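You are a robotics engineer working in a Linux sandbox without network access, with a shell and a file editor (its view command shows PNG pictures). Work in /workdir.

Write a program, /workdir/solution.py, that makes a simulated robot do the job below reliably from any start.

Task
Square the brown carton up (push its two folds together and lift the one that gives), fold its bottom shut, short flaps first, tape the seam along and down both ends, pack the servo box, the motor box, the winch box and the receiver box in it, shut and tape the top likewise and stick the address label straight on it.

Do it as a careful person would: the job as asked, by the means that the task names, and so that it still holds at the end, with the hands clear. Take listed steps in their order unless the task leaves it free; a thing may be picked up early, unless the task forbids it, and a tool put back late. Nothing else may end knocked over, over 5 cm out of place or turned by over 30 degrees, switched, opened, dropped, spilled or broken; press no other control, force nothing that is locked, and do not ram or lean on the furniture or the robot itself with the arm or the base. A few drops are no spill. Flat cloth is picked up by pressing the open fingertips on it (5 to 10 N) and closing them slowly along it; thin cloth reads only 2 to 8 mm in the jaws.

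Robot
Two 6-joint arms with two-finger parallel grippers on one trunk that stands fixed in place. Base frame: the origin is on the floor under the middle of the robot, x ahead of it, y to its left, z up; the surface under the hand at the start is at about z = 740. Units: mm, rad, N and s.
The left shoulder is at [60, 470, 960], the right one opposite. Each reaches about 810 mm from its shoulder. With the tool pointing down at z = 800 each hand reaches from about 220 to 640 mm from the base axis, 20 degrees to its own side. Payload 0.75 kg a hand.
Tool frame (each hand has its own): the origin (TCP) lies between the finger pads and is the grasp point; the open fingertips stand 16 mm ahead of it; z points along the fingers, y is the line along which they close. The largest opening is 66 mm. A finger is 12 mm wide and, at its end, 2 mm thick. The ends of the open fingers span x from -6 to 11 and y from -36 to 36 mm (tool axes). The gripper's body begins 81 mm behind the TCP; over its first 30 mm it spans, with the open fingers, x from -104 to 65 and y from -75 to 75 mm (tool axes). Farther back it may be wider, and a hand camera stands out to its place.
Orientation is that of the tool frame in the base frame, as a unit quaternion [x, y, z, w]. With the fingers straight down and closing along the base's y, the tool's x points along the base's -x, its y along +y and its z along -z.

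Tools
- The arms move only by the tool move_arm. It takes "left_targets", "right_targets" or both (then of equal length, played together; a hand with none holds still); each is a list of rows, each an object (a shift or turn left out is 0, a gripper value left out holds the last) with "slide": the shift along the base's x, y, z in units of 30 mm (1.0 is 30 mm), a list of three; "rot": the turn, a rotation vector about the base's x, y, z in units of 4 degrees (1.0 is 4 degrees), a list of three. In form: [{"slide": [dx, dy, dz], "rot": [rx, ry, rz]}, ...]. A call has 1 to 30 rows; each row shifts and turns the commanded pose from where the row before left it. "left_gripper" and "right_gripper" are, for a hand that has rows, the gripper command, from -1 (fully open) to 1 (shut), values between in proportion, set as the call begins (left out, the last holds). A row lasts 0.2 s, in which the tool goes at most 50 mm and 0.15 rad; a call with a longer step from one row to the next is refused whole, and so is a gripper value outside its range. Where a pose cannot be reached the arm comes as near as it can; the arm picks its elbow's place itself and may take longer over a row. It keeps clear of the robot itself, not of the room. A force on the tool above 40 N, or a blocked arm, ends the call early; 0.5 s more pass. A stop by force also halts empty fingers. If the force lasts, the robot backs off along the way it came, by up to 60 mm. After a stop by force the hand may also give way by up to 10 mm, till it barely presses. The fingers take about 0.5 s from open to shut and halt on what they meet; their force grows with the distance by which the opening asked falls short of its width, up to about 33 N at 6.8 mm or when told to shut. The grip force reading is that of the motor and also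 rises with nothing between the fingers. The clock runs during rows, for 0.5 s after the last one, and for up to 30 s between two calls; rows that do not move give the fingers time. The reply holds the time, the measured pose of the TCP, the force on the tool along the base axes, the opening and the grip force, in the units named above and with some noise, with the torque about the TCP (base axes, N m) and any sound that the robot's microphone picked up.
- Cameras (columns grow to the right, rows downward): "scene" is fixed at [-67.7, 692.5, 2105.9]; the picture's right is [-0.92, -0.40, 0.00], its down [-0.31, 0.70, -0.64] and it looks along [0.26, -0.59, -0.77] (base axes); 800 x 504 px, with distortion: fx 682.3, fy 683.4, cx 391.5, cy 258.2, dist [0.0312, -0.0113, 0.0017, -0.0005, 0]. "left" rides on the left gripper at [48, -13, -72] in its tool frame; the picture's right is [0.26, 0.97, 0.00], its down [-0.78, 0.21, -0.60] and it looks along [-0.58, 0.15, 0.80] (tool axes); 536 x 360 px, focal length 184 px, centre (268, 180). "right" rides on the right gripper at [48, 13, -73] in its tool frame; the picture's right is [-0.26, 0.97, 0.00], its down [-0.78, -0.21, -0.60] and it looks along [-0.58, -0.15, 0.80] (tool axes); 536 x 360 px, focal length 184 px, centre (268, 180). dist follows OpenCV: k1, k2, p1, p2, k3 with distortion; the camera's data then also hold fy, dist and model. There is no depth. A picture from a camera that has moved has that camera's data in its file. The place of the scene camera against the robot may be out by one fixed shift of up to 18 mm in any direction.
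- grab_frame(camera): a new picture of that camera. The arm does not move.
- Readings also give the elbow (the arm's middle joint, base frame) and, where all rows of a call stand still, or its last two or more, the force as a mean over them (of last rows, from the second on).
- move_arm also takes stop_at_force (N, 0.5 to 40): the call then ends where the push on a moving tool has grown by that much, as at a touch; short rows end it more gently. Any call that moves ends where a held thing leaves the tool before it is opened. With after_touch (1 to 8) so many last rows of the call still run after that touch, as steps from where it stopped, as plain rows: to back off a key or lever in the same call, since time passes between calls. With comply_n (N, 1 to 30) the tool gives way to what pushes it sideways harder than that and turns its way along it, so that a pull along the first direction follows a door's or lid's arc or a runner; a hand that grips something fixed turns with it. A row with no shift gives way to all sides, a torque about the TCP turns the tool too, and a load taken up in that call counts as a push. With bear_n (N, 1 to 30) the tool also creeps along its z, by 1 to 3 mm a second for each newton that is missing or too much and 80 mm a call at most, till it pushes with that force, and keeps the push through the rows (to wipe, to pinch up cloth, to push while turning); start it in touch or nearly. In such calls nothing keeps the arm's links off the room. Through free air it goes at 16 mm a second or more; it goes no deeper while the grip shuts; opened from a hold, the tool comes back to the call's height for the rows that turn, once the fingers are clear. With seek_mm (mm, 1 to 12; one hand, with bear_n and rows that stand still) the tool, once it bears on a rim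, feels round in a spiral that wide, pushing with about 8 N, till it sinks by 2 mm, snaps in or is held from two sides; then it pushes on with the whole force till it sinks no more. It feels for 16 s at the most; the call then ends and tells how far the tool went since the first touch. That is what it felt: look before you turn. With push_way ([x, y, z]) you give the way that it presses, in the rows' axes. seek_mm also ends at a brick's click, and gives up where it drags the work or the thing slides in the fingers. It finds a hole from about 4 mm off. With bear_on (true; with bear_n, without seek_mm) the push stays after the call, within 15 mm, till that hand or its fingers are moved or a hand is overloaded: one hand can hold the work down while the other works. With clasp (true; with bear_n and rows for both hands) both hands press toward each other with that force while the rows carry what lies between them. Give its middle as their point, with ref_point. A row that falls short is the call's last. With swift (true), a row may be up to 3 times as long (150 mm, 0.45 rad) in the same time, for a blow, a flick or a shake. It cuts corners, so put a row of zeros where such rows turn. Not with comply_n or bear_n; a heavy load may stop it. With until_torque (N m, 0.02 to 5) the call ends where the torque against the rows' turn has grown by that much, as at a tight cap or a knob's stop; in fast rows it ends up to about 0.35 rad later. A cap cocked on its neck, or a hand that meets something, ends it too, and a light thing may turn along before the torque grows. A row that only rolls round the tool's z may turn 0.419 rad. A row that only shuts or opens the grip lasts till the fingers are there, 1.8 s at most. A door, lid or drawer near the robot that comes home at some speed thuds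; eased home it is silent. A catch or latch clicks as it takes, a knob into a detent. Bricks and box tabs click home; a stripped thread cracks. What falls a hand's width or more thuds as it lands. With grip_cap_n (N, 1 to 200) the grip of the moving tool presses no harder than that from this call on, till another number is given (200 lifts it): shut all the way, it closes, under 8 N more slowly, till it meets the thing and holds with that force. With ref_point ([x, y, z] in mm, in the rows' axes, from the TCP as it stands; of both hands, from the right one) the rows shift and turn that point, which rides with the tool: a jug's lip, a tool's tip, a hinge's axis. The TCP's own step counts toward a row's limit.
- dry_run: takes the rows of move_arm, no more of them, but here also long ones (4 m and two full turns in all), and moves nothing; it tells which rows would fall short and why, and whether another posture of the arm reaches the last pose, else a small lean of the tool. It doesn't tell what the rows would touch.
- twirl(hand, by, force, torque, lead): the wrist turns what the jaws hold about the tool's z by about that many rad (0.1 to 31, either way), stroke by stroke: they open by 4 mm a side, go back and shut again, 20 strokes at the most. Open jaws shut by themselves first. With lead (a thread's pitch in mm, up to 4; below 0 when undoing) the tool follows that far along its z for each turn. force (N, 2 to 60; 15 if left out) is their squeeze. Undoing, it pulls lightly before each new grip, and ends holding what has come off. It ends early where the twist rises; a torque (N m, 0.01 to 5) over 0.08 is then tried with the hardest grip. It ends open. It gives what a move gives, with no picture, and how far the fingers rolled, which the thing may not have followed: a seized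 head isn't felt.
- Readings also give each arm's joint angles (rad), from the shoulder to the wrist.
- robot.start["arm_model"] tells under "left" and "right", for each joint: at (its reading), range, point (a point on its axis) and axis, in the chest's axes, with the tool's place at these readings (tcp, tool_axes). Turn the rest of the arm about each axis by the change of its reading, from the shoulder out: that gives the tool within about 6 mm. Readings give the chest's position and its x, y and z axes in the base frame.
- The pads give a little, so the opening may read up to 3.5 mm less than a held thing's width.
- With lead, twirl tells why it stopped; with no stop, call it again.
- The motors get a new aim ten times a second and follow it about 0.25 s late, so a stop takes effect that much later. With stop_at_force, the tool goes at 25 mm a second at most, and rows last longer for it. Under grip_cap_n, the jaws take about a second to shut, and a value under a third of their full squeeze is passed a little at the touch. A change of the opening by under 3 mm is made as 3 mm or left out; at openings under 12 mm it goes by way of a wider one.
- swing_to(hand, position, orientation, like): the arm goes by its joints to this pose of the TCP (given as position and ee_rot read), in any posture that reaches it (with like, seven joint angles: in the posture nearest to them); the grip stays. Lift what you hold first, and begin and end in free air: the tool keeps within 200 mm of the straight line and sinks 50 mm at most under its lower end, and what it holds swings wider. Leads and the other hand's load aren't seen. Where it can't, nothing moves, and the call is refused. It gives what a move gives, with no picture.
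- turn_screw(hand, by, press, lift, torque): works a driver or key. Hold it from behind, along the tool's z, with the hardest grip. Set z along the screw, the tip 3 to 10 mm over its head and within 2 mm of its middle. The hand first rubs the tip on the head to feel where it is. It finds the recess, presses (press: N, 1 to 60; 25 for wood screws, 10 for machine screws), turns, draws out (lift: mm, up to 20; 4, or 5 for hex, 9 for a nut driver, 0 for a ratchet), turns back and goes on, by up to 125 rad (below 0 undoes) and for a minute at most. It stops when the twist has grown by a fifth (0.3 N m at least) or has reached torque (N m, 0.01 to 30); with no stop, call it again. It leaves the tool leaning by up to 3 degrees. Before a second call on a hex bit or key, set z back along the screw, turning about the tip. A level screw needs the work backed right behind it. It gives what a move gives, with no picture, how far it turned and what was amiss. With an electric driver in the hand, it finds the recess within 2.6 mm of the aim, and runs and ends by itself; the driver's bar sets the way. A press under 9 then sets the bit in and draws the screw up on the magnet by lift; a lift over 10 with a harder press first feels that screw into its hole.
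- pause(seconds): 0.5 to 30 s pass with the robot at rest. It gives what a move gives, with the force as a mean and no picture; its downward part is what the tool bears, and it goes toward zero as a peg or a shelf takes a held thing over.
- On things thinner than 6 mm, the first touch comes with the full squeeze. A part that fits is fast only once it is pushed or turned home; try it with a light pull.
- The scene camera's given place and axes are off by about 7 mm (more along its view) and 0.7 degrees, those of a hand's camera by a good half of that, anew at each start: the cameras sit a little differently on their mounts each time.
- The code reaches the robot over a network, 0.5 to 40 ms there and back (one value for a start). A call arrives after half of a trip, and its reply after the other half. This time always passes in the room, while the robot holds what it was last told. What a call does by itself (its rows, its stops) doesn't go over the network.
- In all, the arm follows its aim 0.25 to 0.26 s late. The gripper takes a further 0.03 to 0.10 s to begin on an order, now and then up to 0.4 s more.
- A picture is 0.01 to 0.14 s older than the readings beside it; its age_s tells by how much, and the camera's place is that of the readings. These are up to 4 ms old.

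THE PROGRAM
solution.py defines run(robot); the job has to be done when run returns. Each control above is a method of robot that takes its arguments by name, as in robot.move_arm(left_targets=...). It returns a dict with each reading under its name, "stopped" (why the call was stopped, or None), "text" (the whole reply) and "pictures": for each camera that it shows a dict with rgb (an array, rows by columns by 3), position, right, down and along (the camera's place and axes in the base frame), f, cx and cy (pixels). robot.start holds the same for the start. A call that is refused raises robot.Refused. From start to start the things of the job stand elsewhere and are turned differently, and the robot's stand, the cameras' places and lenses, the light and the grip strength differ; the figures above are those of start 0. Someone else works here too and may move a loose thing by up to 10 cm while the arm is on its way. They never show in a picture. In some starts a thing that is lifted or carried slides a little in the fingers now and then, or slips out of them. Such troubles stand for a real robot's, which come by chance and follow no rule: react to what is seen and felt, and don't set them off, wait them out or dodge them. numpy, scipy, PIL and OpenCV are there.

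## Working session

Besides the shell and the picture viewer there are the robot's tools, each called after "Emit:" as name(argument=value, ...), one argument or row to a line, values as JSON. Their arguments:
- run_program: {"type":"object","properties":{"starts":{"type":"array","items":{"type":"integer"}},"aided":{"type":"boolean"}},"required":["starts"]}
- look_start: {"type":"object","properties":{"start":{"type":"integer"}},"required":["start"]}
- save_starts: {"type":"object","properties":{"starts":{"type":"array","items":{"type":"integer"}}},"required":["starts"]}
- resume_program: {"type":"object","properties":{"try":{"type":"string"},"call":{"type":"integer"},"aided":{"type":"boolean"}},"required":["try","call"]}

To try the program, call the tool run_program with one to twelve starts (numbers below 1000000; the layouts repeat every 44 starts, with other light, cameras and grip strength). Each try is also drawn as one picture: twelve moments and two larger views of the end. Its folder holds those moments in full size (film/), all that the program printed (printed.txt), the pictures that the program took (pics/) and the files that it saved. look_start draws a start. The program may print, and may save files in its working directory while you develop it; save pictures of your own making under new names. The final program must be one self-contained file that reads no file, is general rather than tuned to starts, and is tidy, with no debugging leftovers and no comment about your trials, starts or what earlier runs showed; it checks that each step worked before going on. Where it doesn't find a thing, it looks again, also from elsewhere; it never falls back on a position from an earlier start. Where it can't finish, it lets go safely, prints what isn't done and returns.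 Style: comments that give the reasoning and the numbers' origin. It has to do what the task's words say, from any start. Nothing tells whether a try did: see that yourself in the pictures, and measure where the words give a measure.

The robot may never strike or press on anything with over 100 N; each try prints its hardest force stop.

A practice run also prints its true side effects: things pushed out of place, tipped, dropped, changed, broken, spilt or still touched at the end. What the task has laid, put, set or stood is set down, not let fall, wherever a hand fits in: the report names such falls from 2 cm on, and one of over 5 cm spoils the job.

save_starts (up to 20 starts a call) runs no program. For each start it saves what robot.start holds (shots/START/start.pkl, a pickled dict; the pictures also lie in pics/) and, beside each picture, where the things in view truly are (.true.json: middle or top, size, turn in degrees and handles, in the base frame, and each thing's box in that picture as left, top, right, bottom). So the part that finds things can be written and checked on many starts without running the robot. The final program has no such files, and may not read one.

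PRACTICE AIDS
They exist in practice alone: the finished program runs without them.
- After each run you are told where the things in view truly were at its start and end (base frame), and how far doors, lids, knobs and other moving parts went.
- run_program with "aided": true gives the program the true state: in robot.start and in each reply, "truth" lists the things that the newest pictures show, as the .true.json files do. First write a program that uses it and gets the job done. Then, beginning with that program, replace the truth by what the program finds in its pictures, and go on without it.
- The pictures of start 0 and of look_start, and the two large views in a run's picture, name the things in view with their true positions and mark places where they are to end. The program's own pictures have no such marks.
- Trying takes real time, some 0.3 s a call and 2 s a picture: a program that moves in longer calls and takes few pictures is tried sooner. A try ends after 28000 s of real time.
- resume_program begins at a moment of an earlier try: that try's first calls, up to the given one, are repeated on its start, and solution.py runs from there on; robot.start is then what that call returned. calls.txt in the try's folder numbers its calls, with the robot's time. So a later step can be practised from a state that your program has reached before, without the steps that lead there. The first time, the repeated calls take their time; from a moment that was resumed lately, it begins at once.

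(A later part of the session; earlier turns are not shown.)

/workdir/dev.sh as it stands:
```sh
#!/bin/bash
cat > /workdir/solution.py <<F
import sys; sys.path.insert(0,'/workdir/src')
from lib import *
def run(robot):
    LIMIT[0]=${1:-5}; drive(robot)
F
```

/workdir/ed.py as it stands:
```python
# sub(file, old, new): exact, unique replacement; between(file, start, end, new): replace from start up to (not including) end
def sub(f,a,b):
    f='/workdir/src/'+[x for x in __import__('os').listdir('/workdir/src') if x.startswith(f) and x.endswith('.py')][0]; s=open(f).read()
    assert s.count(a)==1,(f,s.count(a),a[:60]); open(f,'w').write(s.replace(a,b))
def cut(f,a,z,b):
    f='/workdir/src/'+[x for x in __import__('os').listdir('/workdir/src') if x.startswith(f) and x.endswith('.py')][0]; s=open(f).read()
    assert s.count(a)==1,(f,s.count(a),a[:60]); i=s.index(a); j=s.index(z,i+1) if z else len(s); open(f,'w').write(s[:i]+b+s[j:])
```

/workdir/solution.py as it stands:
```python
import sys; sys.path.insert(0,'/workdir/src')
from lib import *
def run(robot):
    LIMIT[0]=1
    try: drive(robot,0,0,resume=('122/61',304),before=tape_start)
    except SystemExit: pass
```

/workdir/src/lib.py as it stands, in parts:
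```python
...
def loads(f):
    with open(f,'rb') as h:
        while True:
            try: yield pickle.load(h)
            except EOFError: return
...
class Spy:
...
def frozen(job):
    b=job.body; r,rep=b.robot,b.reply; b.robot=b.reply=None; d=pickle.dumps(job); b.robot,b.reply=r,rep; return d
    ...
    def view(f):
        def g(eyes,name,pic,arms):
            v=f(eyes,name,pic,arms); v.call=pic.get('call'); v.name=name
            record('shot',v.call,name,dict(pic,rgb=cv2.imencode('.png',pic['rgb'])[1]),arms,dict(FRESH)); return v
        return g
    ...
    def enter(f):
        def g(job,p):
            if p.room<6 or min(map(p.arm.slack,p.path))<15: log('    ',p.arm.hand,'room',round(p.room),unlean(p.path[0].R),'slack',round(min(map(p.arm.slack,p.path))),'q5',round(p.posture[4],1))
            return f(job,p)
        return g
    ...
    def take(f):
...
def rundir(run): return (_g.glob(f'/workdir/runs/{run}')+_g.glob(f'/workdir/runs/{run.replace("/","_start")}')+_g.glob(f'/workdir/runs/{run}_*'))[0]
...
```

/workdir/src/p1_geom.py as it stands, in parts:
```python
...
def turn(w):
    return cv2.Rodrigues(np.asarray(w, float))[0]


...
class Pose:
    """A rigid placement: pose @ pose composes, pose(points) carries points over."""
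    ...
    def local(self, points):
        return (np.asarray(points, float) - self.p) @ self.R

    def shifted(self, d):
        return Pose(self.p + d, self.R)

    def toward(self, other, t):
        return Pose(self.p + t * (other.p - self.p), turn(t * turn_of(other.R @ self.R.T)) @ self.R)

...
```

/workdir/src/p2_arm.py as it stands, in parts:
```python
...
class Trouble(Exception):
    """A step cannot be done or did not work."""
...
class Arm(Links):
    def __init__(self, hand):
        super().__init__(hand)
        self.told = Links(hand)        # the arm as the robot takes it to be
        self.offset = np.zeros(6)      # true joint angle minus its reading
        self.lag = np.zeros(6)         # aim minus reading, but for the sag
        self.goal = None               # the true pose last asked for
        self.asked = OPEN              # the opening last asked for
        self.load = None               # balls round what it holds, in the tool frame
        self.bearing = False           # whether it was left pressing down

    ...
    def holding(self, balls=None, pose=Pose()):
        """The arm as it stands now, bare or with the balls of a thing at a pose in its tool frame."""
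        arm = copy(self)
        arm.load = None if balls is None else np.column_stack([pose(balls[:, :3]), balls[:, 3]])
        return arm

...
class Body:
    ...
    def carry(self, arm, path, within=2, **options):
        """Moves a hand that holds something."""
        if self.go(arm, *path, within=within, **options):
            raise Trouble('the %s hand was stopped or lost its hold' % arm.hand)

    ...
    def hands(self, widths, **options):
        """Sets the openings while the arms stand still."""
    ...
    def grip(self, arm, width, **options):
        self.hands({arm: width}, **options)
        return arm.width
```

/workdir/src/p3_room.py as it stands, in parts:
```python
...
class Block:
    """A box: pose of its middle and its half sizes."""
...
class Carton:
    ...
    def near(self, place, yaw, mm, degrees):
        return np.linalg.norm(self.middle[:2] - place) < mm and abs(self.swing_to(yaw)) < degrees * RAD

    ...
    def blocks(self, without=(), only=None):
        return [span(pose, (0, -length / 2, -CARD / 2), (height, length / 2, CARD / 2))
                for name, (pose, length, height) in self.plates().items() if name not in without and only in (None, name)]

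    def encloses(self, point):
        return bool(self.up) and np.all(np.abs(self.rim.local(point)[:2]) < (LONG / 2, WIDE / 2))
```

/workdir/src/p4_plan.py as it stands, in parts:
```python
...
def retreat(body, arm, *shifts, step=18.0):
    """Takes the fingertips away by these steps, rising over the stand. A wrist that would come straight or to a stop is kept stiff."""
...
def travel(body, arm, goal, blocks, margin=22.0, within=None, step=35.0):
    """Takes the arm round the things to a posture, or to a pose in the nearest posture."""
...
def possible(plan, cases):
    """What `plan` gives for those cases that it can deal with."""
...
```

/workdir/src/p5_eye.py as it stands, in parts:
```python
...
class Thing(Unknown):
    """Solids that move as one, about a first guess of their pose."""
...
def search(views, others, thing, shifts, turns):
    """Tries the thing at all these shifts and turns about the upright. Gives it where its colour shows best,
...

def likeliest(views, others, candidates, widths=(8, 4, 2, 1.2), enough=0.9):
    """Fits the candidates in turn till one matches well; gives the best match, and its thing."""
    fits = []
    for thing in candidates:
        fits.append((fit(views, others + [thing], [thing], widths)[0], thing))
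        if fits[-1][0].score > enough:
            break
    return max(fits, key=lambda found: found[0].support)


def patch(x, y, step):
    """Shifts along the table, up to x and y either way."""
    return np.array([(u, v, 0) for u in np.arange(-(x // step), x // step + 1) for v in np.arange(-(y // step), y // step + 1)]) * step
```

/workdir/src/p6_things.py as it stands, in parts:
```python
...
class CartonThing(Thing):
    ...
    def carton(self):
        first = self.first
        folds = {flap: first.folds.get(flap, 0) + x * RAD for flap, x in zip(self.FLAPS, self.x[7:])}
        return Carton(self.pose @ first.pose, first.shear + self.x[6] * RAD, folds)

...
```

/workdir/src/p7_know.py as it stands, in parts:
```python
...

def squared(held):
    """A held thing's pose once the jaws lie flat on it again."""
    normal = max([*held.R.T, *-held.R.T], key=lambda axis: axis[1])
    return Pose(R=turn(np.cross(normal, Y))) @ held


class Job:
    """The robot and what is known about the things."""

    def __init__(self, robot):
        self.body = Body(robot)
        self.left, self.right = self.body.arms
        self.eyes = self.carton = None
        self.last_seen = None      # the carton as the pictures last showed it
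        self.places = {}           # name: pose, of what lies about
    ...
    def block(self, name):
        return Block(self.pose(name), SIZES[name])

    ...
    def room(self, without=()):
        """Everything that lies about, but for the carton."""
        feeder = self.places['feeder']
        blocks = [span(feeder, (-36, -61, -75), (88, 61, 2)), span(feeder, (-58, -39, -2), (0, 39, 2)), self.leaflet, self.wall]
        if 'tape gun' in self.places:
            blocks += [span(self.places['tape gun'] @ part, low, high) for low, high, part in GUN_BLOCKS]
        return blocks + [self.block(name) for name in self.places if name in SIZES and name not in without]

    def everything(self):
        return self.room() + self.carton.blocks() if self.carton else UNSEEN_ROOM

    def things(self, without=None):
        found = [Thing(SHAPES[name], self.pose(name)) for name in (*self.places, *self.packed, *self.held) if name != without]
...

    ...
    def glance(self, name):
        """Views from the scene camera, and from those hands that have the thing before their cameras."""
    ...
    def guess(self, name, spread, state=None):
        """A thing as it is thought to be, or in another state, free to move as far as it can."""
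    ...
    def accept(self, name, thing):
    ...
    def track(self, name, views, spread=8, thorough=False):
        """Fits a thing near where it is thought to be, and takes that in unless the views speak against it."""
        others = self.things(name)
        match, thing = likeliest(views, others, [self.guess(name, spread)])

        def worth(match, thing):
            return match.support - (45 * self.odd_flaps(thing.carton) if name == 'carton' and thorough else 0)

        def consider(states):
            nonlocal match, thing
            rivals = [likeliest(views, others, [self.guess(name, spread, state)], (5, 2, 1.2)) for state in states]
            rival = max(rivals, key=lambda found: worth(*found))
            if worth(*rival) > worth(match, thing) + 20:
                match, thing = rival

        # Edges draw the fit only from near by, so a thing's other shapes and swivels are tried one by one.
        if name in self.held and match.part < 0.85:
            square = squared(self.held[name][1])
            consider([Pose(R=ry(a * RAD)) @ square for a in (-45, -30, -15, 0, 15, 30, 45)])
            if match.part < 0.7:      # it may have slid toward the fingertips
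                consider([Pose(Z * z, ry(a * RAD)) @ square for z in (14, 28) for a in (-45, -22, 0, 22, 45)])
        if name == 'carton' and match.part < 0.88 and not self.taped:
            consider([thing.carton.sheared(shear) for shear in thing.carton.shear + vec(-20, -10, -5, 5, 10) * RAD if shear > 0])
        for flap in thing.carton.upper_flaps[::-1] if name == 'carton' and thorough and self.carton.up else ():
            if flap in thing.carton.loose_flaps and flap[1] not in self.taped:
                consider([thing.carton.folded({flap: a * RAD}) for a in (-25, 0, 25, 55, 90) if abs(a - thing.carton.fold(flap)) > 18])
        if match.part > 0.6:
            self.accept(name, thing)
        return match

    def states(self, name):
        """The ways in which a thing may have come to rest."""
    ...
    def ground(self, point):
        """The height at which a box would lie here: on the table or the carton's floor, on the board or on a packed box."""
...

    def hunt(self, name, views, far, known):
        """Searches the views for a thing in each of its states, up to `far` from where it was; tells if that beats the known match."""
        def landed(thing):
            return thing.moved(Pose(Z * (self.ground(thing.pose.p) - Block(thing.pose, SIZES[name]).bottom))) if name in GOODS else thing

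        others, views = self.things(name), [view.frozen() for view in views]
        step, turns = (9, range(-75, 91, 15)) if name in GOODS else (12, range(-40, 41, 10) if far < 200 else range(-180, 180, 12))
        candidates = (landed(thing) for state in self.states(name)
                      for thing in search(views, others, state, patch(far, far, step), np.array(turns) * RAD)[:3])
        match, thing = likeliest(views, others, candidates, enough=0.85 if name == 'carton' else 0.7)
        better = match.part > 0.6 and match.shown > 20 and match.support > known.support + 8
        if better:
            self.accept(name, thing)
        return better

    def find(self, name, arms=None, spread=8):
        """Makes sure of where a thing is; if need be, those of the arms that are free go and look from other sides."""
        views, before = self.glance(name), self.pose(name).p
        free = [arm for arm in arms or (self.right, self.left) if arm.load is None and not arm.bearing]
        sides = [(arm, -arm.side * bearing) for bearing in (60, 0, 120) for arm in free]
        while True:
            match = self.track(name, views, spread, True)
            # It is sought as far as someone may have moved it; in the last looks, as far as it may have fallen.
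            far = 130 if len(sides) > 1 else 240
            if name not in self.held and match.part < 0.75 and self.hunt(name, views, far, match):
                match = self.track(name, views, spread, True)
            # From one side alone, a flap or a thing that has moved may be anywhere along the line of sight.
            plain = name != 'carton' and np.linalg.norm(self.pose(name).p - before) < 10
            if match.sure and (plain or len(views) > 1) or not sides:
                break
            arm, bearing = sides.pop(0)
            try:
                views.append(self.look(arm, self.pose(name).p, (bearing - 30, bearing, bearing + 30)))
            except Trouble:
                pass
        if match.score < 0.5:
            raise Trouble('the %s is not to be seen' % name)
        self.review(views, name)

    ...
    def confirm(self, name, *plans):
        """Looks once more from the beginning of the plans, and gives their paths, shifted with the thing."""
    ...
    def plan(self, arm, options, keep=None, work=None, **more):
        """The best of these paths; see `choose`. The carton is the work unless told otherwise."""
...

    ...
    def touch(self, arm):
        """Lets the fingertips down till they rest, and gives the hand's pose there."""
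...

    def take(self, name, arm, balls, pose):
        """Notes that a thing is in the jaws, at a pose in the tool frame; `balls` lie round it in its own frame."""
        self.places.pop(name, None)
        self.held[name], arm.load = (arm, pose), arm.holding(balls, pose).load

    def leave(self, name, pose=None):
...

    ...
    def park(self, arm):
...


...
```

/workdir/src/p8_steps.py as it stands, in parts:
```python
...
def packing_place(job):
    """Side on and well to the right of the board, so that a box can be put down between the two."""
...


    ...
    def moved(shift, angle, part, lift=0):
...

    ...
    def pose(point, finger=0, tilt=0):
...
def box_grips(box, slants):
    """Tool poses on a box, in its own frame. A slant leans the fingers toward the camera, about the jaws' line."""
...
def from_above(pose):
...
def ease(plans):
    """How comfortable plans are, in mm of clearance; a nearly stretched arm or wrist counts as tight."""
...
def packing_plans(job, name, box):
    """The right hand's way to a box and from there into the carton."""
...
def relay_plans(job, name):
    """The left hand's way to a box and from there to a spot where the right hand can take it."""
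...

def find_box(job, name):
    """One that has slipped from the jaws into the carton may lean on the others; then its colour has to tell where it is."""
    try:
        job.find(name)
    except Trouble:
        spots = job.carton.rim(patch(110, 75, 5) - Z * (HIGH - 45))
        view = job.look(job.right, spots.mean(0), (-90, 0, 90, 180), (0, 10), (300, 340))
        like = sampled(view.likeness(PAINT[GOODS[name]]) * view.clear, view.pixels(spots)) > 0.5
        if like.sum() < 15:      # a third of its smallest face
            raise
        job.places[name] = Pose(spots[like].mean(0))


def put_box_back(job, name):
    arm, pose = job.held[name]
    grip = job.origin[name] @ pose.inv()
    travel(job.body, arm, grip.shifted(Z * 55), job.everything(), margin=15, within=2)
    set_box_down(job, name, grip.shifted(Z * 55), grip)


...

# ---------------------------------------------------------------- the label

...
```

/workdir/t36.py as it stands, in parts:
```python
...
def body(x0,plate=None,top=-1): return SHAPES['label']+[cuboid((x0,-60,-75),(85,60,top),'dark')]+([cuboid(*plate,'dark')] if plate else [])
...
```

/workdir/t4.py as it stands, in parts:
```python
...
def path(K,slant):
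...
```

```bash
cd /workdir && cat t44.py; grep -n "^class Rec" -A22 src/lib.py; grep -n "def restore" -A12 src/lib.py | head -30; grep -n "'hunt'" src/lib.py | cut -c1-260
```

```text
import sys; sys.path.insert(0,'src'); from lib import *
R=Rec(sys.argv[1])
for n in sys.argv[2:]:
    job,name,views=R.at(int(n)); t=time.time(); m=job.track(name,views,10 if 'gun' in name else 3); print(n,m,state(job,name),round(time.time()-t,1))
    if name in job.held: print('   R',I(turn_of(job.held[name][1].R)/RAD), I(turn_of(job.pose(name).R)/RAD))
133:class Rec:
134-    '''a run's records, for work offline'''
135-    def __init__(s,run):
136-        s.all=list(loads(rundir(run)+'/rec.pkl')); s.shots={r[1]:r for r in s.all if r[0]=='shot'}; s.seen=[r for r in s.all if r[0] in('track','hunt')]
137-    def shot(s,n):
138-        _,_,name,pic,arms,_=s.shots[n]; return name,dict(pic,rgb=cv2.imdecode(pic['rgb'],1)),arms
139-    def at(s,n,k=0):
140-        '''job, name, views of the k-th track/hunt record at call n'''
141-        r=[r for r in s.seen if r[1]==n][k]; job=pickle.loads(r[5]); FRESH.clear(); FRESH.update(r[6])
142-        for m,x in s.shots.items():
143-            if m<=n: TR.update(x[5])
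144-        return job,r[2],s.views(job,r[3])
145-    def views(s,job,calls):
146-        vs=[job.eyes.view(*s.shot(c)) for c in calls]
147-        for v,c in zip(vs,calls): v.call=c; v.name=s.shots[c][2]
148-        return vs
149-def restore(robot,run,n):
150-    ck=[r for r in loads(rundir(run)+'/rec.pkl') if r[0]=='ck' and r[1]==n][0]
151-    job=pickle.loads(ck[3]); TR.update(ck[4]); job.body.robot=Spy(robot,n); return job
152-class Abort(Exception): pass
153-LIMIT=[5]; FAILS=Counter()
154-def drive(robot,first=0,last=99,resume=None,before=None):
155-    globals()['print']=lambda *a,**k:_print(*a,**{'file':LOG[0],**k})
149:def restore(robot,run,n):
150-    ck=[r for r in loads(rundir(run)+'/rec.pkl') if r[0]=='ck' and r[1]==n][0]
151-    job=pickle.loads(ck[3]); TR.update(ck[4]); job.body.robot=Spy(robot,n); return job
152-class Abort(Exception): pass
153-LIMIT=[5]; FAILS=Counter()
154-def drive(robot,first=0,last=99,resume=None,before=None):
155-    globals()['print']=lambda *a,**k:_print(*a,**{'file':LOG[0],**k})
156-    LOG[0]=open('log.txt','w'); REC[0]=open('rec.pkl','wb'); instrument(); t0=time.time()
157-    def fh(f):
158-        def g(job):
159-            FAILS['all']+=1
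160-            if FAILS['all']>=LIMIT[0]: raise Abort('too many troubles')
161-            f(job)
97:                if tag=='hunt': log(f"  {job.body.robot.n} hunt {name.split()[-1 if 'gun' in name else 0]} {''.join(v.name[0] for v in views)} {'found' if m else 'no'}",state(job,name) if m else ''); return m
98:                log(f"  {job.body.robot.n} {tag} {name.split()[-1 if 'gun' in name else 0]} {''.join(v.name[0] for v in views)} {m.shown:.0f}/{m.part*100:.0f}%/{m.doubt:.1f}{'' if m.sure else '!'}",state(job,name),*[f'{time.process_time()-t:.0f}s']*(tag=='h
101:    wrap(Job,'track',seeing('track')); wrap(Job,'hunt',seeing('hunt'))
136:        s.all=list(loads(rundir(run)+'/rec.pkl')); s.shots={r[1]:r for r in s.all if r[0]=='shot'}; s.seen=[r for r in s.all if r[0] in('track','hunt')]
```

```bash
cd /workdir && cat > t50.py <<'EOF'
# replay all box hunts of the given runs: candidates with support
import sys,glob; sys.path.insert(0,'src'); import lib; from lib import *
for pat in sys.argv[1:]:
  for d in sorted(glob.glob(f'runs/{pat}_start*')):
    run=d.split('/')[1].replace('_start','/'); R=Rec(run)
    for i,r in enumerate(R.seen):
        if r[0]!='hunt' or r[2] not in GOODS: continue
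        k=[x is r for x in R.seen if x[1]==r[1]].index(True)
        job,name,views=R.at(r[1],k); views=[v.frozen() for v in views]; others=job.things(name)
        known,_=likeliest(views,others,[job.guess(name,8)]); face=np.argmax(np.abs(job.pose(name).R[2]))
        def landed(t): return t.moved(Pose(Z*(job.ground(t.pose.p)-Block(t.pose,SIZES[name]).bottom)))
        best={}
        for st in job.states(name):
            for t in search(views,others,st,patch(130,130,9),np.array(range(-75,91,15))*RAD)[:3]:
                t=landed(t); m=fit(views,others+[t],[t])[0]; f=np.argmax(np.abs(t.pose.R[2]))
                if f not in best or m.support>best[f][0].support: best[f]=m,t
        tr=next((v for k,v in TR.items() if k==name),None)
        print(run,r[1],name[:5],len(views),f'was f{face} {known.shown:.0f}/{known.part:.2f}/s{known.support:.0f} |',*[f'f{f} {m.shown:.0f}/{m.part:.2f}/s{m.support:.0f} {I(t.pose.p+job.gauge*0)}' for f,(m,t) in sorted(best.items())],'true',I(tr['centre']+job.gauge) if tr else '')
EOF
timeout 550 python3 t50.py 122 121 120 2>&1 | cut -c1-230
```

```text
122/44 164 motor 3 was f2 87/0.55/s14 | f0 87/0.97/s94 [284,-32,771] f1 89/0.42/s-26 [286,-34,783] f2 83/0.98/s108 [284,-33,769] true [288,-34,769]
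122/51 425 servo 2 was f2 32/0.66/s20 | f0 27/0.63/s7 [381,139,773] f1 22/0.55/s-8 [379,126,782] f2 32/0.69/s23 [380,155,765] true [383,158,765]
122/51 428 servo 3 was f2 39/0.62/s36 | f0 26/0.58/s-2 [384,138,773] f1 30/0.07/s-38 [376,65,782] f2 37/0.54/s22 [378,155,765] true [383,158,765]
122/60 623 recei 3 was f2 45/0.38/s-37 | f0 24/0.71/s14 [348,164,771] f1 23/0.57/s1 [346,166,779] f2 25/0.68/s17 [349,163,761] true [349,163,761]
122/60 692 servo 2 was f2 41/0.66/s13 | f0 36/0.94/s34 [289,250,773] f1 33/0.73/s2 [286,259,782] f2 41/0.66/s13 [286,249,765] true [287,250,765]
122/60 732 servo 2 was f0 64/0.56/s0 | f0 64/0.56/s0 [296,246,773] f1 38/0.87/s34 [293,265,782] f2 67/0.99/s78 [293,246,765] true [294,248,765]
122/60 862 motor 1 was f2 10/0.70/s6 | f0 10/0.80/s8 [277,1,762] f1 10/0.50/s-0 [280,-3,774] f2 10/0.80/s8 [291,-12,760] true [271,0,760]
122/60 864 motor 2 was f2 13/0.54/s3 | f0 14/0.64/s6 [274,1,762] f1 14/0.21/s-8 [279,-14,774] f2 13/0.62/s8 [275,-1,760] true [271,0,760]
122/60 867 motor 3 was f2 37/0.68/s18 | f0 34/0.88/s33 [272,1,762] f1 40/0.30/s-17 [274,-4,774] f2 41/0.71/s24 [274,-1,760] true [271,0,760]
122/60 952 recei 3 was f0 36/0.28/s-31 | f0 28/0.54/s-8 [346,162,771] f1 31/0.35/s-18 [343,169,779] f2 33/0.85/s36 [348,162,761] true [349,163,761]
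121/20 99 recei 3 was f2 94/0.98/s119 | f0 87/0.59/s3 [404,66,771] f1 86/0.38/s-52 [407,68,779] f2 95/0.98/s120 [408,67,761] true [347,163,761]
121/21 419 winch 3 was f2 57/0.91/s66 | f0 49/0.61/s10 [405,158,772] f1 40/0.28/s-42 [407,165,781] f2 57/0.89/s62 [407,158,767] true [396,-207,797]
121/22 496 servo 2 was f2 21/0.67/s16 | f0 22/0.36/s-7 [428,226,773] f1 16/0.75/s0 [435,222,782] f2 21/0.67/s18 [438,250,765] true [394,-204,763]
121/22 499 servo 3 was f2 43/0.63/s25 | f0 42/0.38/s-42 [427,251,773] f1 44/0.45/s-20 [438,232,782] f2 41/0.63/s18 [438,248,765] true [394,-204,763]
```

```bash
cd /workdir && cat > t51.py <<'EOF'
# ease of relay spots
import sys; sys.path.insert(0,'src'); from lib import *
for a in sys.argv[1:]:
    run,n=a.split(':'); ck=[r for r in loads(rundir(run)+'/rec.pkl') if r[0]=='ck' and r[1]==int(n) and r[2]=='pack_box'][0]
    job=pickle.loads(ck[3]); name=next(n for n in GOODS if n in job.places); box=job.block(name); board=job.block('board')
    for arm in job.body.arms: arm.width=OPEN
    job.right.q=PARKED['right']-job.right.offset
    others=job.room(without=[name])+job.carton.blocks()
    long=box.pose.R[:,np.argmax(box.half*(np.abs(box.pose.R[2])<0.5))]; R=rz(np.arctan(long[0]/long[1]))@box.pose.R
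    print(a,name,'board',I(board.pose.p),'carton',I(job.carton.middle),'box',I(box.pose.p))
    for dx in (-60,-20,20):
        row=[]; t=time.time()
        for y in range(-125,101,25):
            spot=vec(job.home['board'].p[0]+dx,y,TABLE); outside=np.max(np.abs(board.pose.local(spot)[:2])-board.half[:2])
            there=Block(Pose(spot+Z*(box.height/2+board.height*(outside<0)),R),2*box.half)
            if -25<outside<45 or any(np.linalg.norm((job.pose(n).p-spot)[:2])<85 for n in GOODS if n!=name): row.append('   -   '); continue
            try: on=ease(packing_plans(job,name,there))
            except Trouble: on=-99
            try: b=ease(max(possible(lambda g:[job.plan(job.left,[from_above(b.pose@g)],others,[]) for b in (box,there)],box_grips(box,(0,18,32,-18,-32,-45))),key=ease))
            except Trouble: b=-99
            row.append(f'{on:3.0f}/{b:3.0f}')
        print(int(spot[0]),*row,f'{time.time()-t:.0f}s')
EOF
timeout 550 python3 t51.py 122/60:724 122/60:844 2>&1 | grep -v room; grep -h "pack_box" runs/122_start44/log.txt runs/122_start51/log.txt | head -20
```

```text
122/60:724 servo box board [331,197,744] carton [337,-204,794] box [295,247,773]
270 -13/-13  -8/  2  -3/ 14   6/ 15   6/ 15   6/ 15   5/ 15   6/ 15    -       -    2s
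310 -12/-12  -7/  6   0/ 15   6/ 15   6/ 15   6/ 15   1/ 15   6/ 15    -       -    2s
350 -11/-12  -8/  9   4/ 13   6/ 15   6/ 15   1/ 15   4/ 15    -       -       -    1s
122/60:844 motor box board [331,197,744] carton [337,-205,794] box [281,149,769]
270 -13/-13  -7/ -2  -2/  0   5/  1   5/  2   5/  3   5/  3   5/  3    -       -    2s
310 -12/-11  -6/ -2   1/  1   5/  1   5/  2   5/  3   5/  3   5/  3    -       -    2s
350 -11/-12  -9/ -2   3/  1   5/  1   5/  2   5/  2   5/  3    -       -       -    1s
472 t740 pack_box servo box
504 t783 pack_box motor box
529 t814 pack_box motor box
565 t849 pack_box winch box
587 t876 pack_box winch box
619 t909 pack_box receiver box
643 t937 pack_box receiver box
431 t672 pack_box servo box
464 t714 pack_box servo box
495 t745 pack_box motor box
533 t787 pack_box winch box
560 t818 pack_box winch box
606 t876 pack_box winch box
613 t892 pack_box winch box
620 t909 pack_box winch box
627 t926 pack_box winch box
634 t943 pack_box winch box
641 t960 pack_box winch box
648 t976 pack_box winch box
```

```bash
cd /workdir && cat > t52.py <<'EOF'
import sys; sys.path.insert(0,'src'); from lib import *
for a in sys.argv[1:]:
    run,n=a.split(':'); ck=[r for r in loads(rundir(run)+'/rec.pkl') if r[0]=='ck' and r[1]==int(n) and r[2]=='pack_box'][0]
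    job=pickle.loads(ck[3]); name=next(n for n in GOODS if n in job.places); box=job.block(name)
    for arm in job.body.arms: arm.width=OPEN
    def e():
        try: p=packing_plans(job,name,job.block(name)); return f'{ease(p):.1f} rooms {[round(x.room,1) for x in p]}'
        except Trouble as t: return t
    print(a,name,I(box.pose.p),'left',I(job.left.pose.p),'leeway',job.leeway,e(),end=' | parked ')
    job.left.q=PARKED['left']-job.left.offset; print(e())
EOF
python3 t52.py 122/60:757 122/60:786 122/60:807 122/51:464 122/44:529 122/44:587 2>&1 | grep -v " room "
```

```text
122/60:757 servo box [272,-8,753] left [263,70,955] leeway 3 -1.3 rooms [np.float64(-1.3), np.float64(2.8)] | parked 6.1 rooms [15.0, np.float64(6.1)]
122/60:786 servo box [275,-55,764] left [263,36,1025] leeway 3 -1.0 rooms [np.float64(-1.0), np.float64(6.1)] | parked 6.1 rooms [np.float64(6.7), np.float64(6.1)]
122/60:807 servo box [274,48,760] left [246,227,935] leeway 3 6.1 rooms [15.0, np.float64(6.1)] | parked 6.1 rooms [15.0, np.float64(6.1)]
122/51:464 servo box [369,-53,756] left [342,124,929] leeway 3 3.7 rooms [15.0, np.float64(3.7)] | parked 3.7 rooms [15.0, np.float64(3.7)]
122/44:529 motor box [282,-6,770] left [259,173,948] leeway 3 2.0 rooms [15.0, np.float64(2.0)] | parked 2.0 rooms [15.0, np.float64(2.0)]
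122/44:587 winch box [281,-3,767] left [255,177,943] leeway 3 0.5 rooms [15.0, np.float64(0.5)] | parked 0.5 rooms [15.0, np.float64(0.5)]
```

```bash
cd /workdir && python3 - <<'EOF'
from ed import *
# prior against tipped boxes
sub('p5', '''def likeliest(views, others, candidates, widths=(8, 4, 2, 1.2), enough=0.9):
    """Fits the candidates in turn till one matches well; gives the best match, and its thing."""''',
'''def likeliest(views, others, candidates, widths=(8, 4, 2, 1.2), enough=0.9, odd=lambda thing: 0):
    """Fits the candidates in turn till one matches well; gives the best match, and its thing. `odd` counts against one."""''')
sub('p5', """        if fits[-1][0].score > enough:
            break
    return max(fits, key=lambda found: found[0].support)""", """        if fits[-1][0].score > enough and not odd(thing):
            break
    return max(fits, key=lambda found: found[0].support - odd(found[1]))""")
cut('p7', 'def squared(held):', 'class Job:', '''def squared(pose, axis):
    """The least turn that sets a face of a box square to an axis."""
    normal = max([*pose.R.T, *-pose.R.T], key=lambda normal: normal @ axis)
    return turn(np.cross(normal, axis) / np.sinc(np.arccos(min(1, normal @ axis)) / np.pi))


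''')
sub('p7', """            square = squared(self.held[name][1])
            consider([Pose(R=ry(a * RAD)) @ square for a in (-45, -30, -15, 0, 15, 30, 45)])
            if match.part < 0.7:      # it may have slid toward the fingertips
                consider([Pose(Z * z, ry(a * RAD)) @ square for z in (14, 28) for a in (-45, -22, 0, 22, 45)])
""", """            square = Pose(R=squared(self.held[name][1], Y)) @ self.held[name][1]
            consider([Pose(R=ry(a * RAD)) @ square for a in (-45, -30, -15, 0, 15, 30, 45)])
            # It may have slid toward the fingertips, and a box may hang from them on end.
            if name in GOODS and match.part < 0.85:
                consider([Pose(Z * z, ry(a * RAD)) @ square for z in (14, 28, 40) for a in np.arange(-67.5, 91, 22.5)])
            elif match.part < 0.7:
                consider([Pose(Z * z, ry(a * RAD)) @ square for z in (14, 28) for a in (-45, -22, 0, 22, 45)])
""")
cut('p7', '    def hunt(self', '    def find(self', '''    def landed(self, name, pose):
        """A box's pose once it has come to rest on its lowest face."""
        R = squared(pose, Z) @ pose.R
        return Pose((*pose.p[:2], self.ground(pose.p) + np.abs(R[2]) @ SIZES[name] / 2), R)

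    def hunt(self, name, views, far, known):
        """Searches the views for a thing in each of its states, up to `far` from where it was; tells if that beats the known match."""
        def landed(thing):
            return Thing(SHAPES[name], self.landed(name, thing.pose), 15 * ON_TABLE) if name in GOODS else thing

        def odd(thing):
            """A box is seldom tipped over, and seen from one side it may fit a little better so."""
            return 25 * (name in GOODS and abs(thing.pose.R[2, 2]) < 0.7)

        others, views = self.things(name), [view.frozen() for view in views]
        step, turns = (9, range(-75, 91, 15)) if name in GOODS else (12, range(-40, 41, 10) if far < 200 else range(-180, 180, 12))
        candidates = (landed(thing) for state in self.states(name)
                      for thing in search(views, others, state, patch(far, far, step), np.array(turns) * RAD)[:3])
        match, thing = likeliest(views, others, candidates, enough=0.85 if name == 'carton' else 0.7, odd=odd)
        better = match.part > 0.6 and match.shown > 20 and match.support - odd(thing) > known.support - odd(self.guess(name, 0)) + 8
        if better:
            self.accept(name, thing)
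        return better

''')
sub('p7', """        self.held[name], arm.load = (arm, pose), arm.holding(balls, pose).load
""", """        self.held[name], arm.load, arm.taken_at = (arm, pose), arm.holding(balls, pose).load, arm.pose
""")
sub('p2', """        self.bearing = False  """, """        self.taken_at = None           # its pose when it took that
        self.bearing = False  """)
cut('p8', 'def put_box_back(job, name):', '# ---------------------------------------------------------------- the label', '''def check_hold(job, name, pose, most):
    """Gives how far a box has sunk from its pose in the jaws. If it has slid or swivelled too far, it has to be taken anew."""
    job.track(name, job.glance(name), 3)
    arm, now = job.held[name]
    if max(np.divide(now.gap(pose), (most, 24 * RAD))) > job.leeway / 3:
        raise Trouble('the %s has slid in the jaws' % name)
    return max(0, Block(arm.pose @ pose, SIZES[name]).bottom - job.block(name).bottom)


def leave_box(job, name, *way_up):
    arm = job.held[name][0]
    job.touch(arm)
    job.leave(name, job.landed(name, job.pose(name)))
    job.body.grip(arm, min(OPEN, arm.width + 15))
    arm.lag = np.zeros(6)
    job.body.go(arm, *way_up, step=12)


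def put_box_back(job, name):
    """However it hangs in the jaws, the box is let down by feel where it was taken."""
    arm = job.held[name][0]
    above = arm.taken_at.shifted(Z * 85)
    travel(job.body, arm, above, job.everything(), margin=15)
    job.track(name, job.glance(name), 3)
    box = job.block(name)
    job.body.go(arm, arm.pose.shifted(Z * min(0, job.ground(box.pose.p) + 20 - box.bottom)), step=8)
    job.touch(arm)
    leave_box(job, name, above.shifted(Z * 25))


def carry_box(job, name, take, put):
    """Picks a box up and sets it down, along two planned paths."""
    body, arm, box = job.body, take.arm, job.block(name)
    if put.room < -job.leeway:
        raise Trouble('there is no room to put the %s down' % name)
    width, held = 2 * np.abs(take.path[1].R[:, 1] @ box.pose.R) @ box.half, take.path[1].inv() @ box.pose
    (above, grip), = job.confirm(name, job.enter(take))
    body.go(arm, grip, step=10, within=2)
    if abs(body.grip(arm, width - 7) - width) > 6:
        raise Trouble('the %s is not in the jaws' % name)
    job.origin[name] = job.pose(name)
    # The second ball leaves room for the box to swivel down on its way.
    job.take(name, arm, np.array([[*box.pose.R[2] * z, np.linalg.norm(box.half) - 6] for z in (0, -30)]), held)
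    body.carry(arm, [above], within=None, step=10)
    check_hold(job, name, held, 14)
    job.enter(put)
    above, end = job.confirm('carton', put)[0] if arm is job.right else put.path
    end = end.shifted(Z * check_hold(job, name, held, 30))
    body.carry(arm, [end.toward(above, 0.5)], step=12)
    body.carry(arm, [end.shifted(Z * 6)], step=10)
    leave_box(job, name, end.toward(above, 0.5), above)


@patient
def pack_box(job, name):
    """What the right hand cannot reach with ease, the left one first brings nearer."""
    def easy_plans():
        try:
            plans = packing_plans(job, name, job.block(name))
        except Trouble:
            return None
        return plans if ease(plans) > (6 if name in job.origin else 9.5) - 2 * job.leeway else None

    if name in job.held:      # the carton was moved while the box was on its way
        return put_box_back(job, name)
    job.body.hands({arm: OPEN for arm in job.body.arms})
    if name in job.origin and not easy_plans():
        job.park(job.left)
    plans = easy_plans()
    if plans:
        carry_box(job, name, *plans)
    else:
        job.park(job.right)
        carry_box(job, name, *relay_plans(job, name))
        retreat(job.body, job.left, vec(-20, 170, 130))


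''')
sub('p9', """        find_box(job, name)
        if not job.carton.encloses(job.pose(name).p):
            return pack_box, name
""", """        find_box(job, name)
        if not job.carton.encloses(job.pose(name).p):
            if not job.carton.near(packing_place(job), PACKING_YAW, 45, 20) and tried[shift_carton] < 2:
                return shift_carton, packing_place(job), PACKING_YAW
            return pack_box, name
""")
EOF
grep -n "set_box_down\|put_box_back" src/*.py | cut -c1-200; grep -n "class Thing" -A28 src/p5_eye.py; cat mk.sh; grep -n "def search" -A22 src/p5_eye.py
```

```text
src/lib.py:131:    for n in 'drag_flat crack_carton open_carton tip_up square_up draw_square crease_short shift_carton fold_shorts fold_first_long fold_second_long hold_seam take_gun run_tape put_gun_
src/p8_steps.py:927:def put_box_back(job, name):
src/p8_steps.py:973:        return put_box_back(job, name)
src/p9_run.py:17:        put_box_back(job, name) if name in GOODS else put_gun_back(job)
62:class Thing(Unknown):
63-    """Solids that move as one, about a first guess of their pose."""
64-
65-    def __init__(self, solids, guess, spread=(0,) * 6):
66-        super().__init__(spread)
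67-        self.solids, self.guess = solids, guess
68-
69-    @property
70-    def pose(self):
71-        return Pose(self.guess.p + self.x[:3], turn(self.x[3:6] * RAD) @ self.guess.R)
72-
73-    def poses(self):
74-        return [self.pose] * len(self.solids)
75-
76-    def moved(self, motion):
77-        thing = copy(self)
78-        thing.guess, thing.x = motion @ self.pose, np.r_[[0.0] * 6, self.x[6:]]
79-        return thing
80-
81-
82-def stacked(things):
83-    """Axes and places of all the things' solids."""
84-    poses = [pose for thing in things for pose in thing.poses()]
85-    return np.array([pose.R for pose in poses]), np.array([pose.p for pose in poses])
86-
87-
88-class View:
89-    """A picture without distortion or colour cast. `camera` gives its pose from the `unknowns`."""
90-
# mk.sh first,last starts... : the mock on two cores, only what is odd
st=$1; shift; f(){ ST=$st python mock.py "$@" 2>&1 | awk '/^[0-9]+ t[0-9]+ /{step=$3; next} /^ *[0-9]+ (track|hunt)|^Once|^The label|room 0 .*q5 -|room [5-9] .*slack ([2-9][0-9]|1[0-9][0-9]|[2-9][0-9][0-9])|arms 1[01] apart/{next} {gsub(/  +/," "); sub(/!![0-9]+ [a-z_]+:/,"!!"); l=(/DONE|FAILED/ ? $0 : "   " step ":" $0); if(l!=p) print l; p=l}'; }
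h=$(($#/2)); f "${@:1:h}" > /tmp/a & f "${@:h+1}" > /tmp/b; wait; cat /tmp/a /tmp/b | cut -c1-130
291:def search(views, others, thing, shifts, turns):
292-    """Tries the thing at all these shifts and turns about the upright. Gives it where its colour shows best,
293-    for each turn, the best first."""
294-    parts = [(solid, pose) for solid, pose in zip(thing.solids, thing.poses()) if solid.paint != PAINT['dark']]
295-    paints = {solid.paint for solid, _ in parts}
296-    rng = np.random.default_rng(0)
297-    inside = np.vstack([pose(rng.dirichlet([0.15] * len(solid.corners), 100 // len(parts)) @ solid.corners) for solid, pose in parts])
298-    middle = inside.mean(0)
299-    # The colour has to end where the thing does.
300-    rim = inside[ConvexHull(inside[:, :2]).vertices]
301-    outside = np.vstack([rim, (rim + np.roll(rim, 1, 0)) / 2])
302-    outside += 22 * (outside - middle) * (1, 1, 0) / np.linalg.norm((outside - middle)[:, :2], axis=1, keepdims=True)
303-    points = (np.vstack([inside, outside]) - middle).astype(np.float32)
304-    weights = np.r_[[1 / len(inside)] * len(inside), [-0.4 / len(outside)] * len(outside)]
305-    scores = np.zeros((len(turns), len(shifts)))
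306-    for view in views:
307-        camera = view.camera()
308-        like = np.max([view.likeness(paint) for paint in paints], axis=0)
309-        pro, contra = view.clear.copy(), view.clear.copy()
310-        for other in others:
311-            for solid, pose in zip(other.solids, other.poses()):
312-                corners = pose(solid.corners)
313-                if camera.local(corners)[:, 2].min() > 20:
```

```bash
cd /workdir && python3 - <<'EOF'
from ed import *
sub('p9', """        if not job.carton.encloses(job.pose(name).p):
            if not job.carton.near""", """        if name in job.held:
            return put_box_back, name
        if not job.carton.encloses(job.pose(name).p):
            if not job.carton.near""")
EOF
timeout 500 bash mk.sh 1,10 0 7 16 17 3 12 2>&1 | tail -40
```

```text
   crack_carton: left room 4 (-65, 24, 0) slack 23 q5 0.8
   stick_label: MOCK: out of reach left [ 321.8 -188.6 877.7] [ 1.1 0.9 1.2 1.8 0.2 -3.1]
   stick_label: MOCK: out of reach left [ 313. -181.6 893.1] [ 1.1 0.8 1.3 1.8 0.2 -3.1]
   press_on: MOCK: out of reach left [ 291. -32.1 1006.4] [ 1.1 0.2 1.9 1.7 0.3 -3.1]
0 DONE 367 calls 884 s; cpu 17
   run_tape: MOCK: arms 9 apart at 126
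   run_tape: MOCK: arms 9 apart at 339
7 DONE 399 calls 917 s; cpu 16
   run_tape: MOCK: arms 9 apart at 126
   run_tape: MOCK: arms 7 apart at 349
16 DONE 407 calls 921 s; cpu 22
17 DONE 374 calls 883 s; cpu 15
   run_tape: MOCK: arms 9 apart at 126
   run_tape: MOCK: arms 7 apart at 349
3 DONE 406 calls 929 s; cpu 21
   run_tape: MOCK: arms 7 apart at 128
   run_tape: MOCK: arms 9 apart at 330
12 DONE 391 calls 903 s; cpu 15
```

```bash
cd /workdir && cp -r src old/src_126 && ./dev.sh 8 && cat solution.py
```

```text
import sys; sys.path.insert(0,'/workdir/src')
from lib import *
def run(robot):
    LIMIT[0]=8; drive(robot)
```

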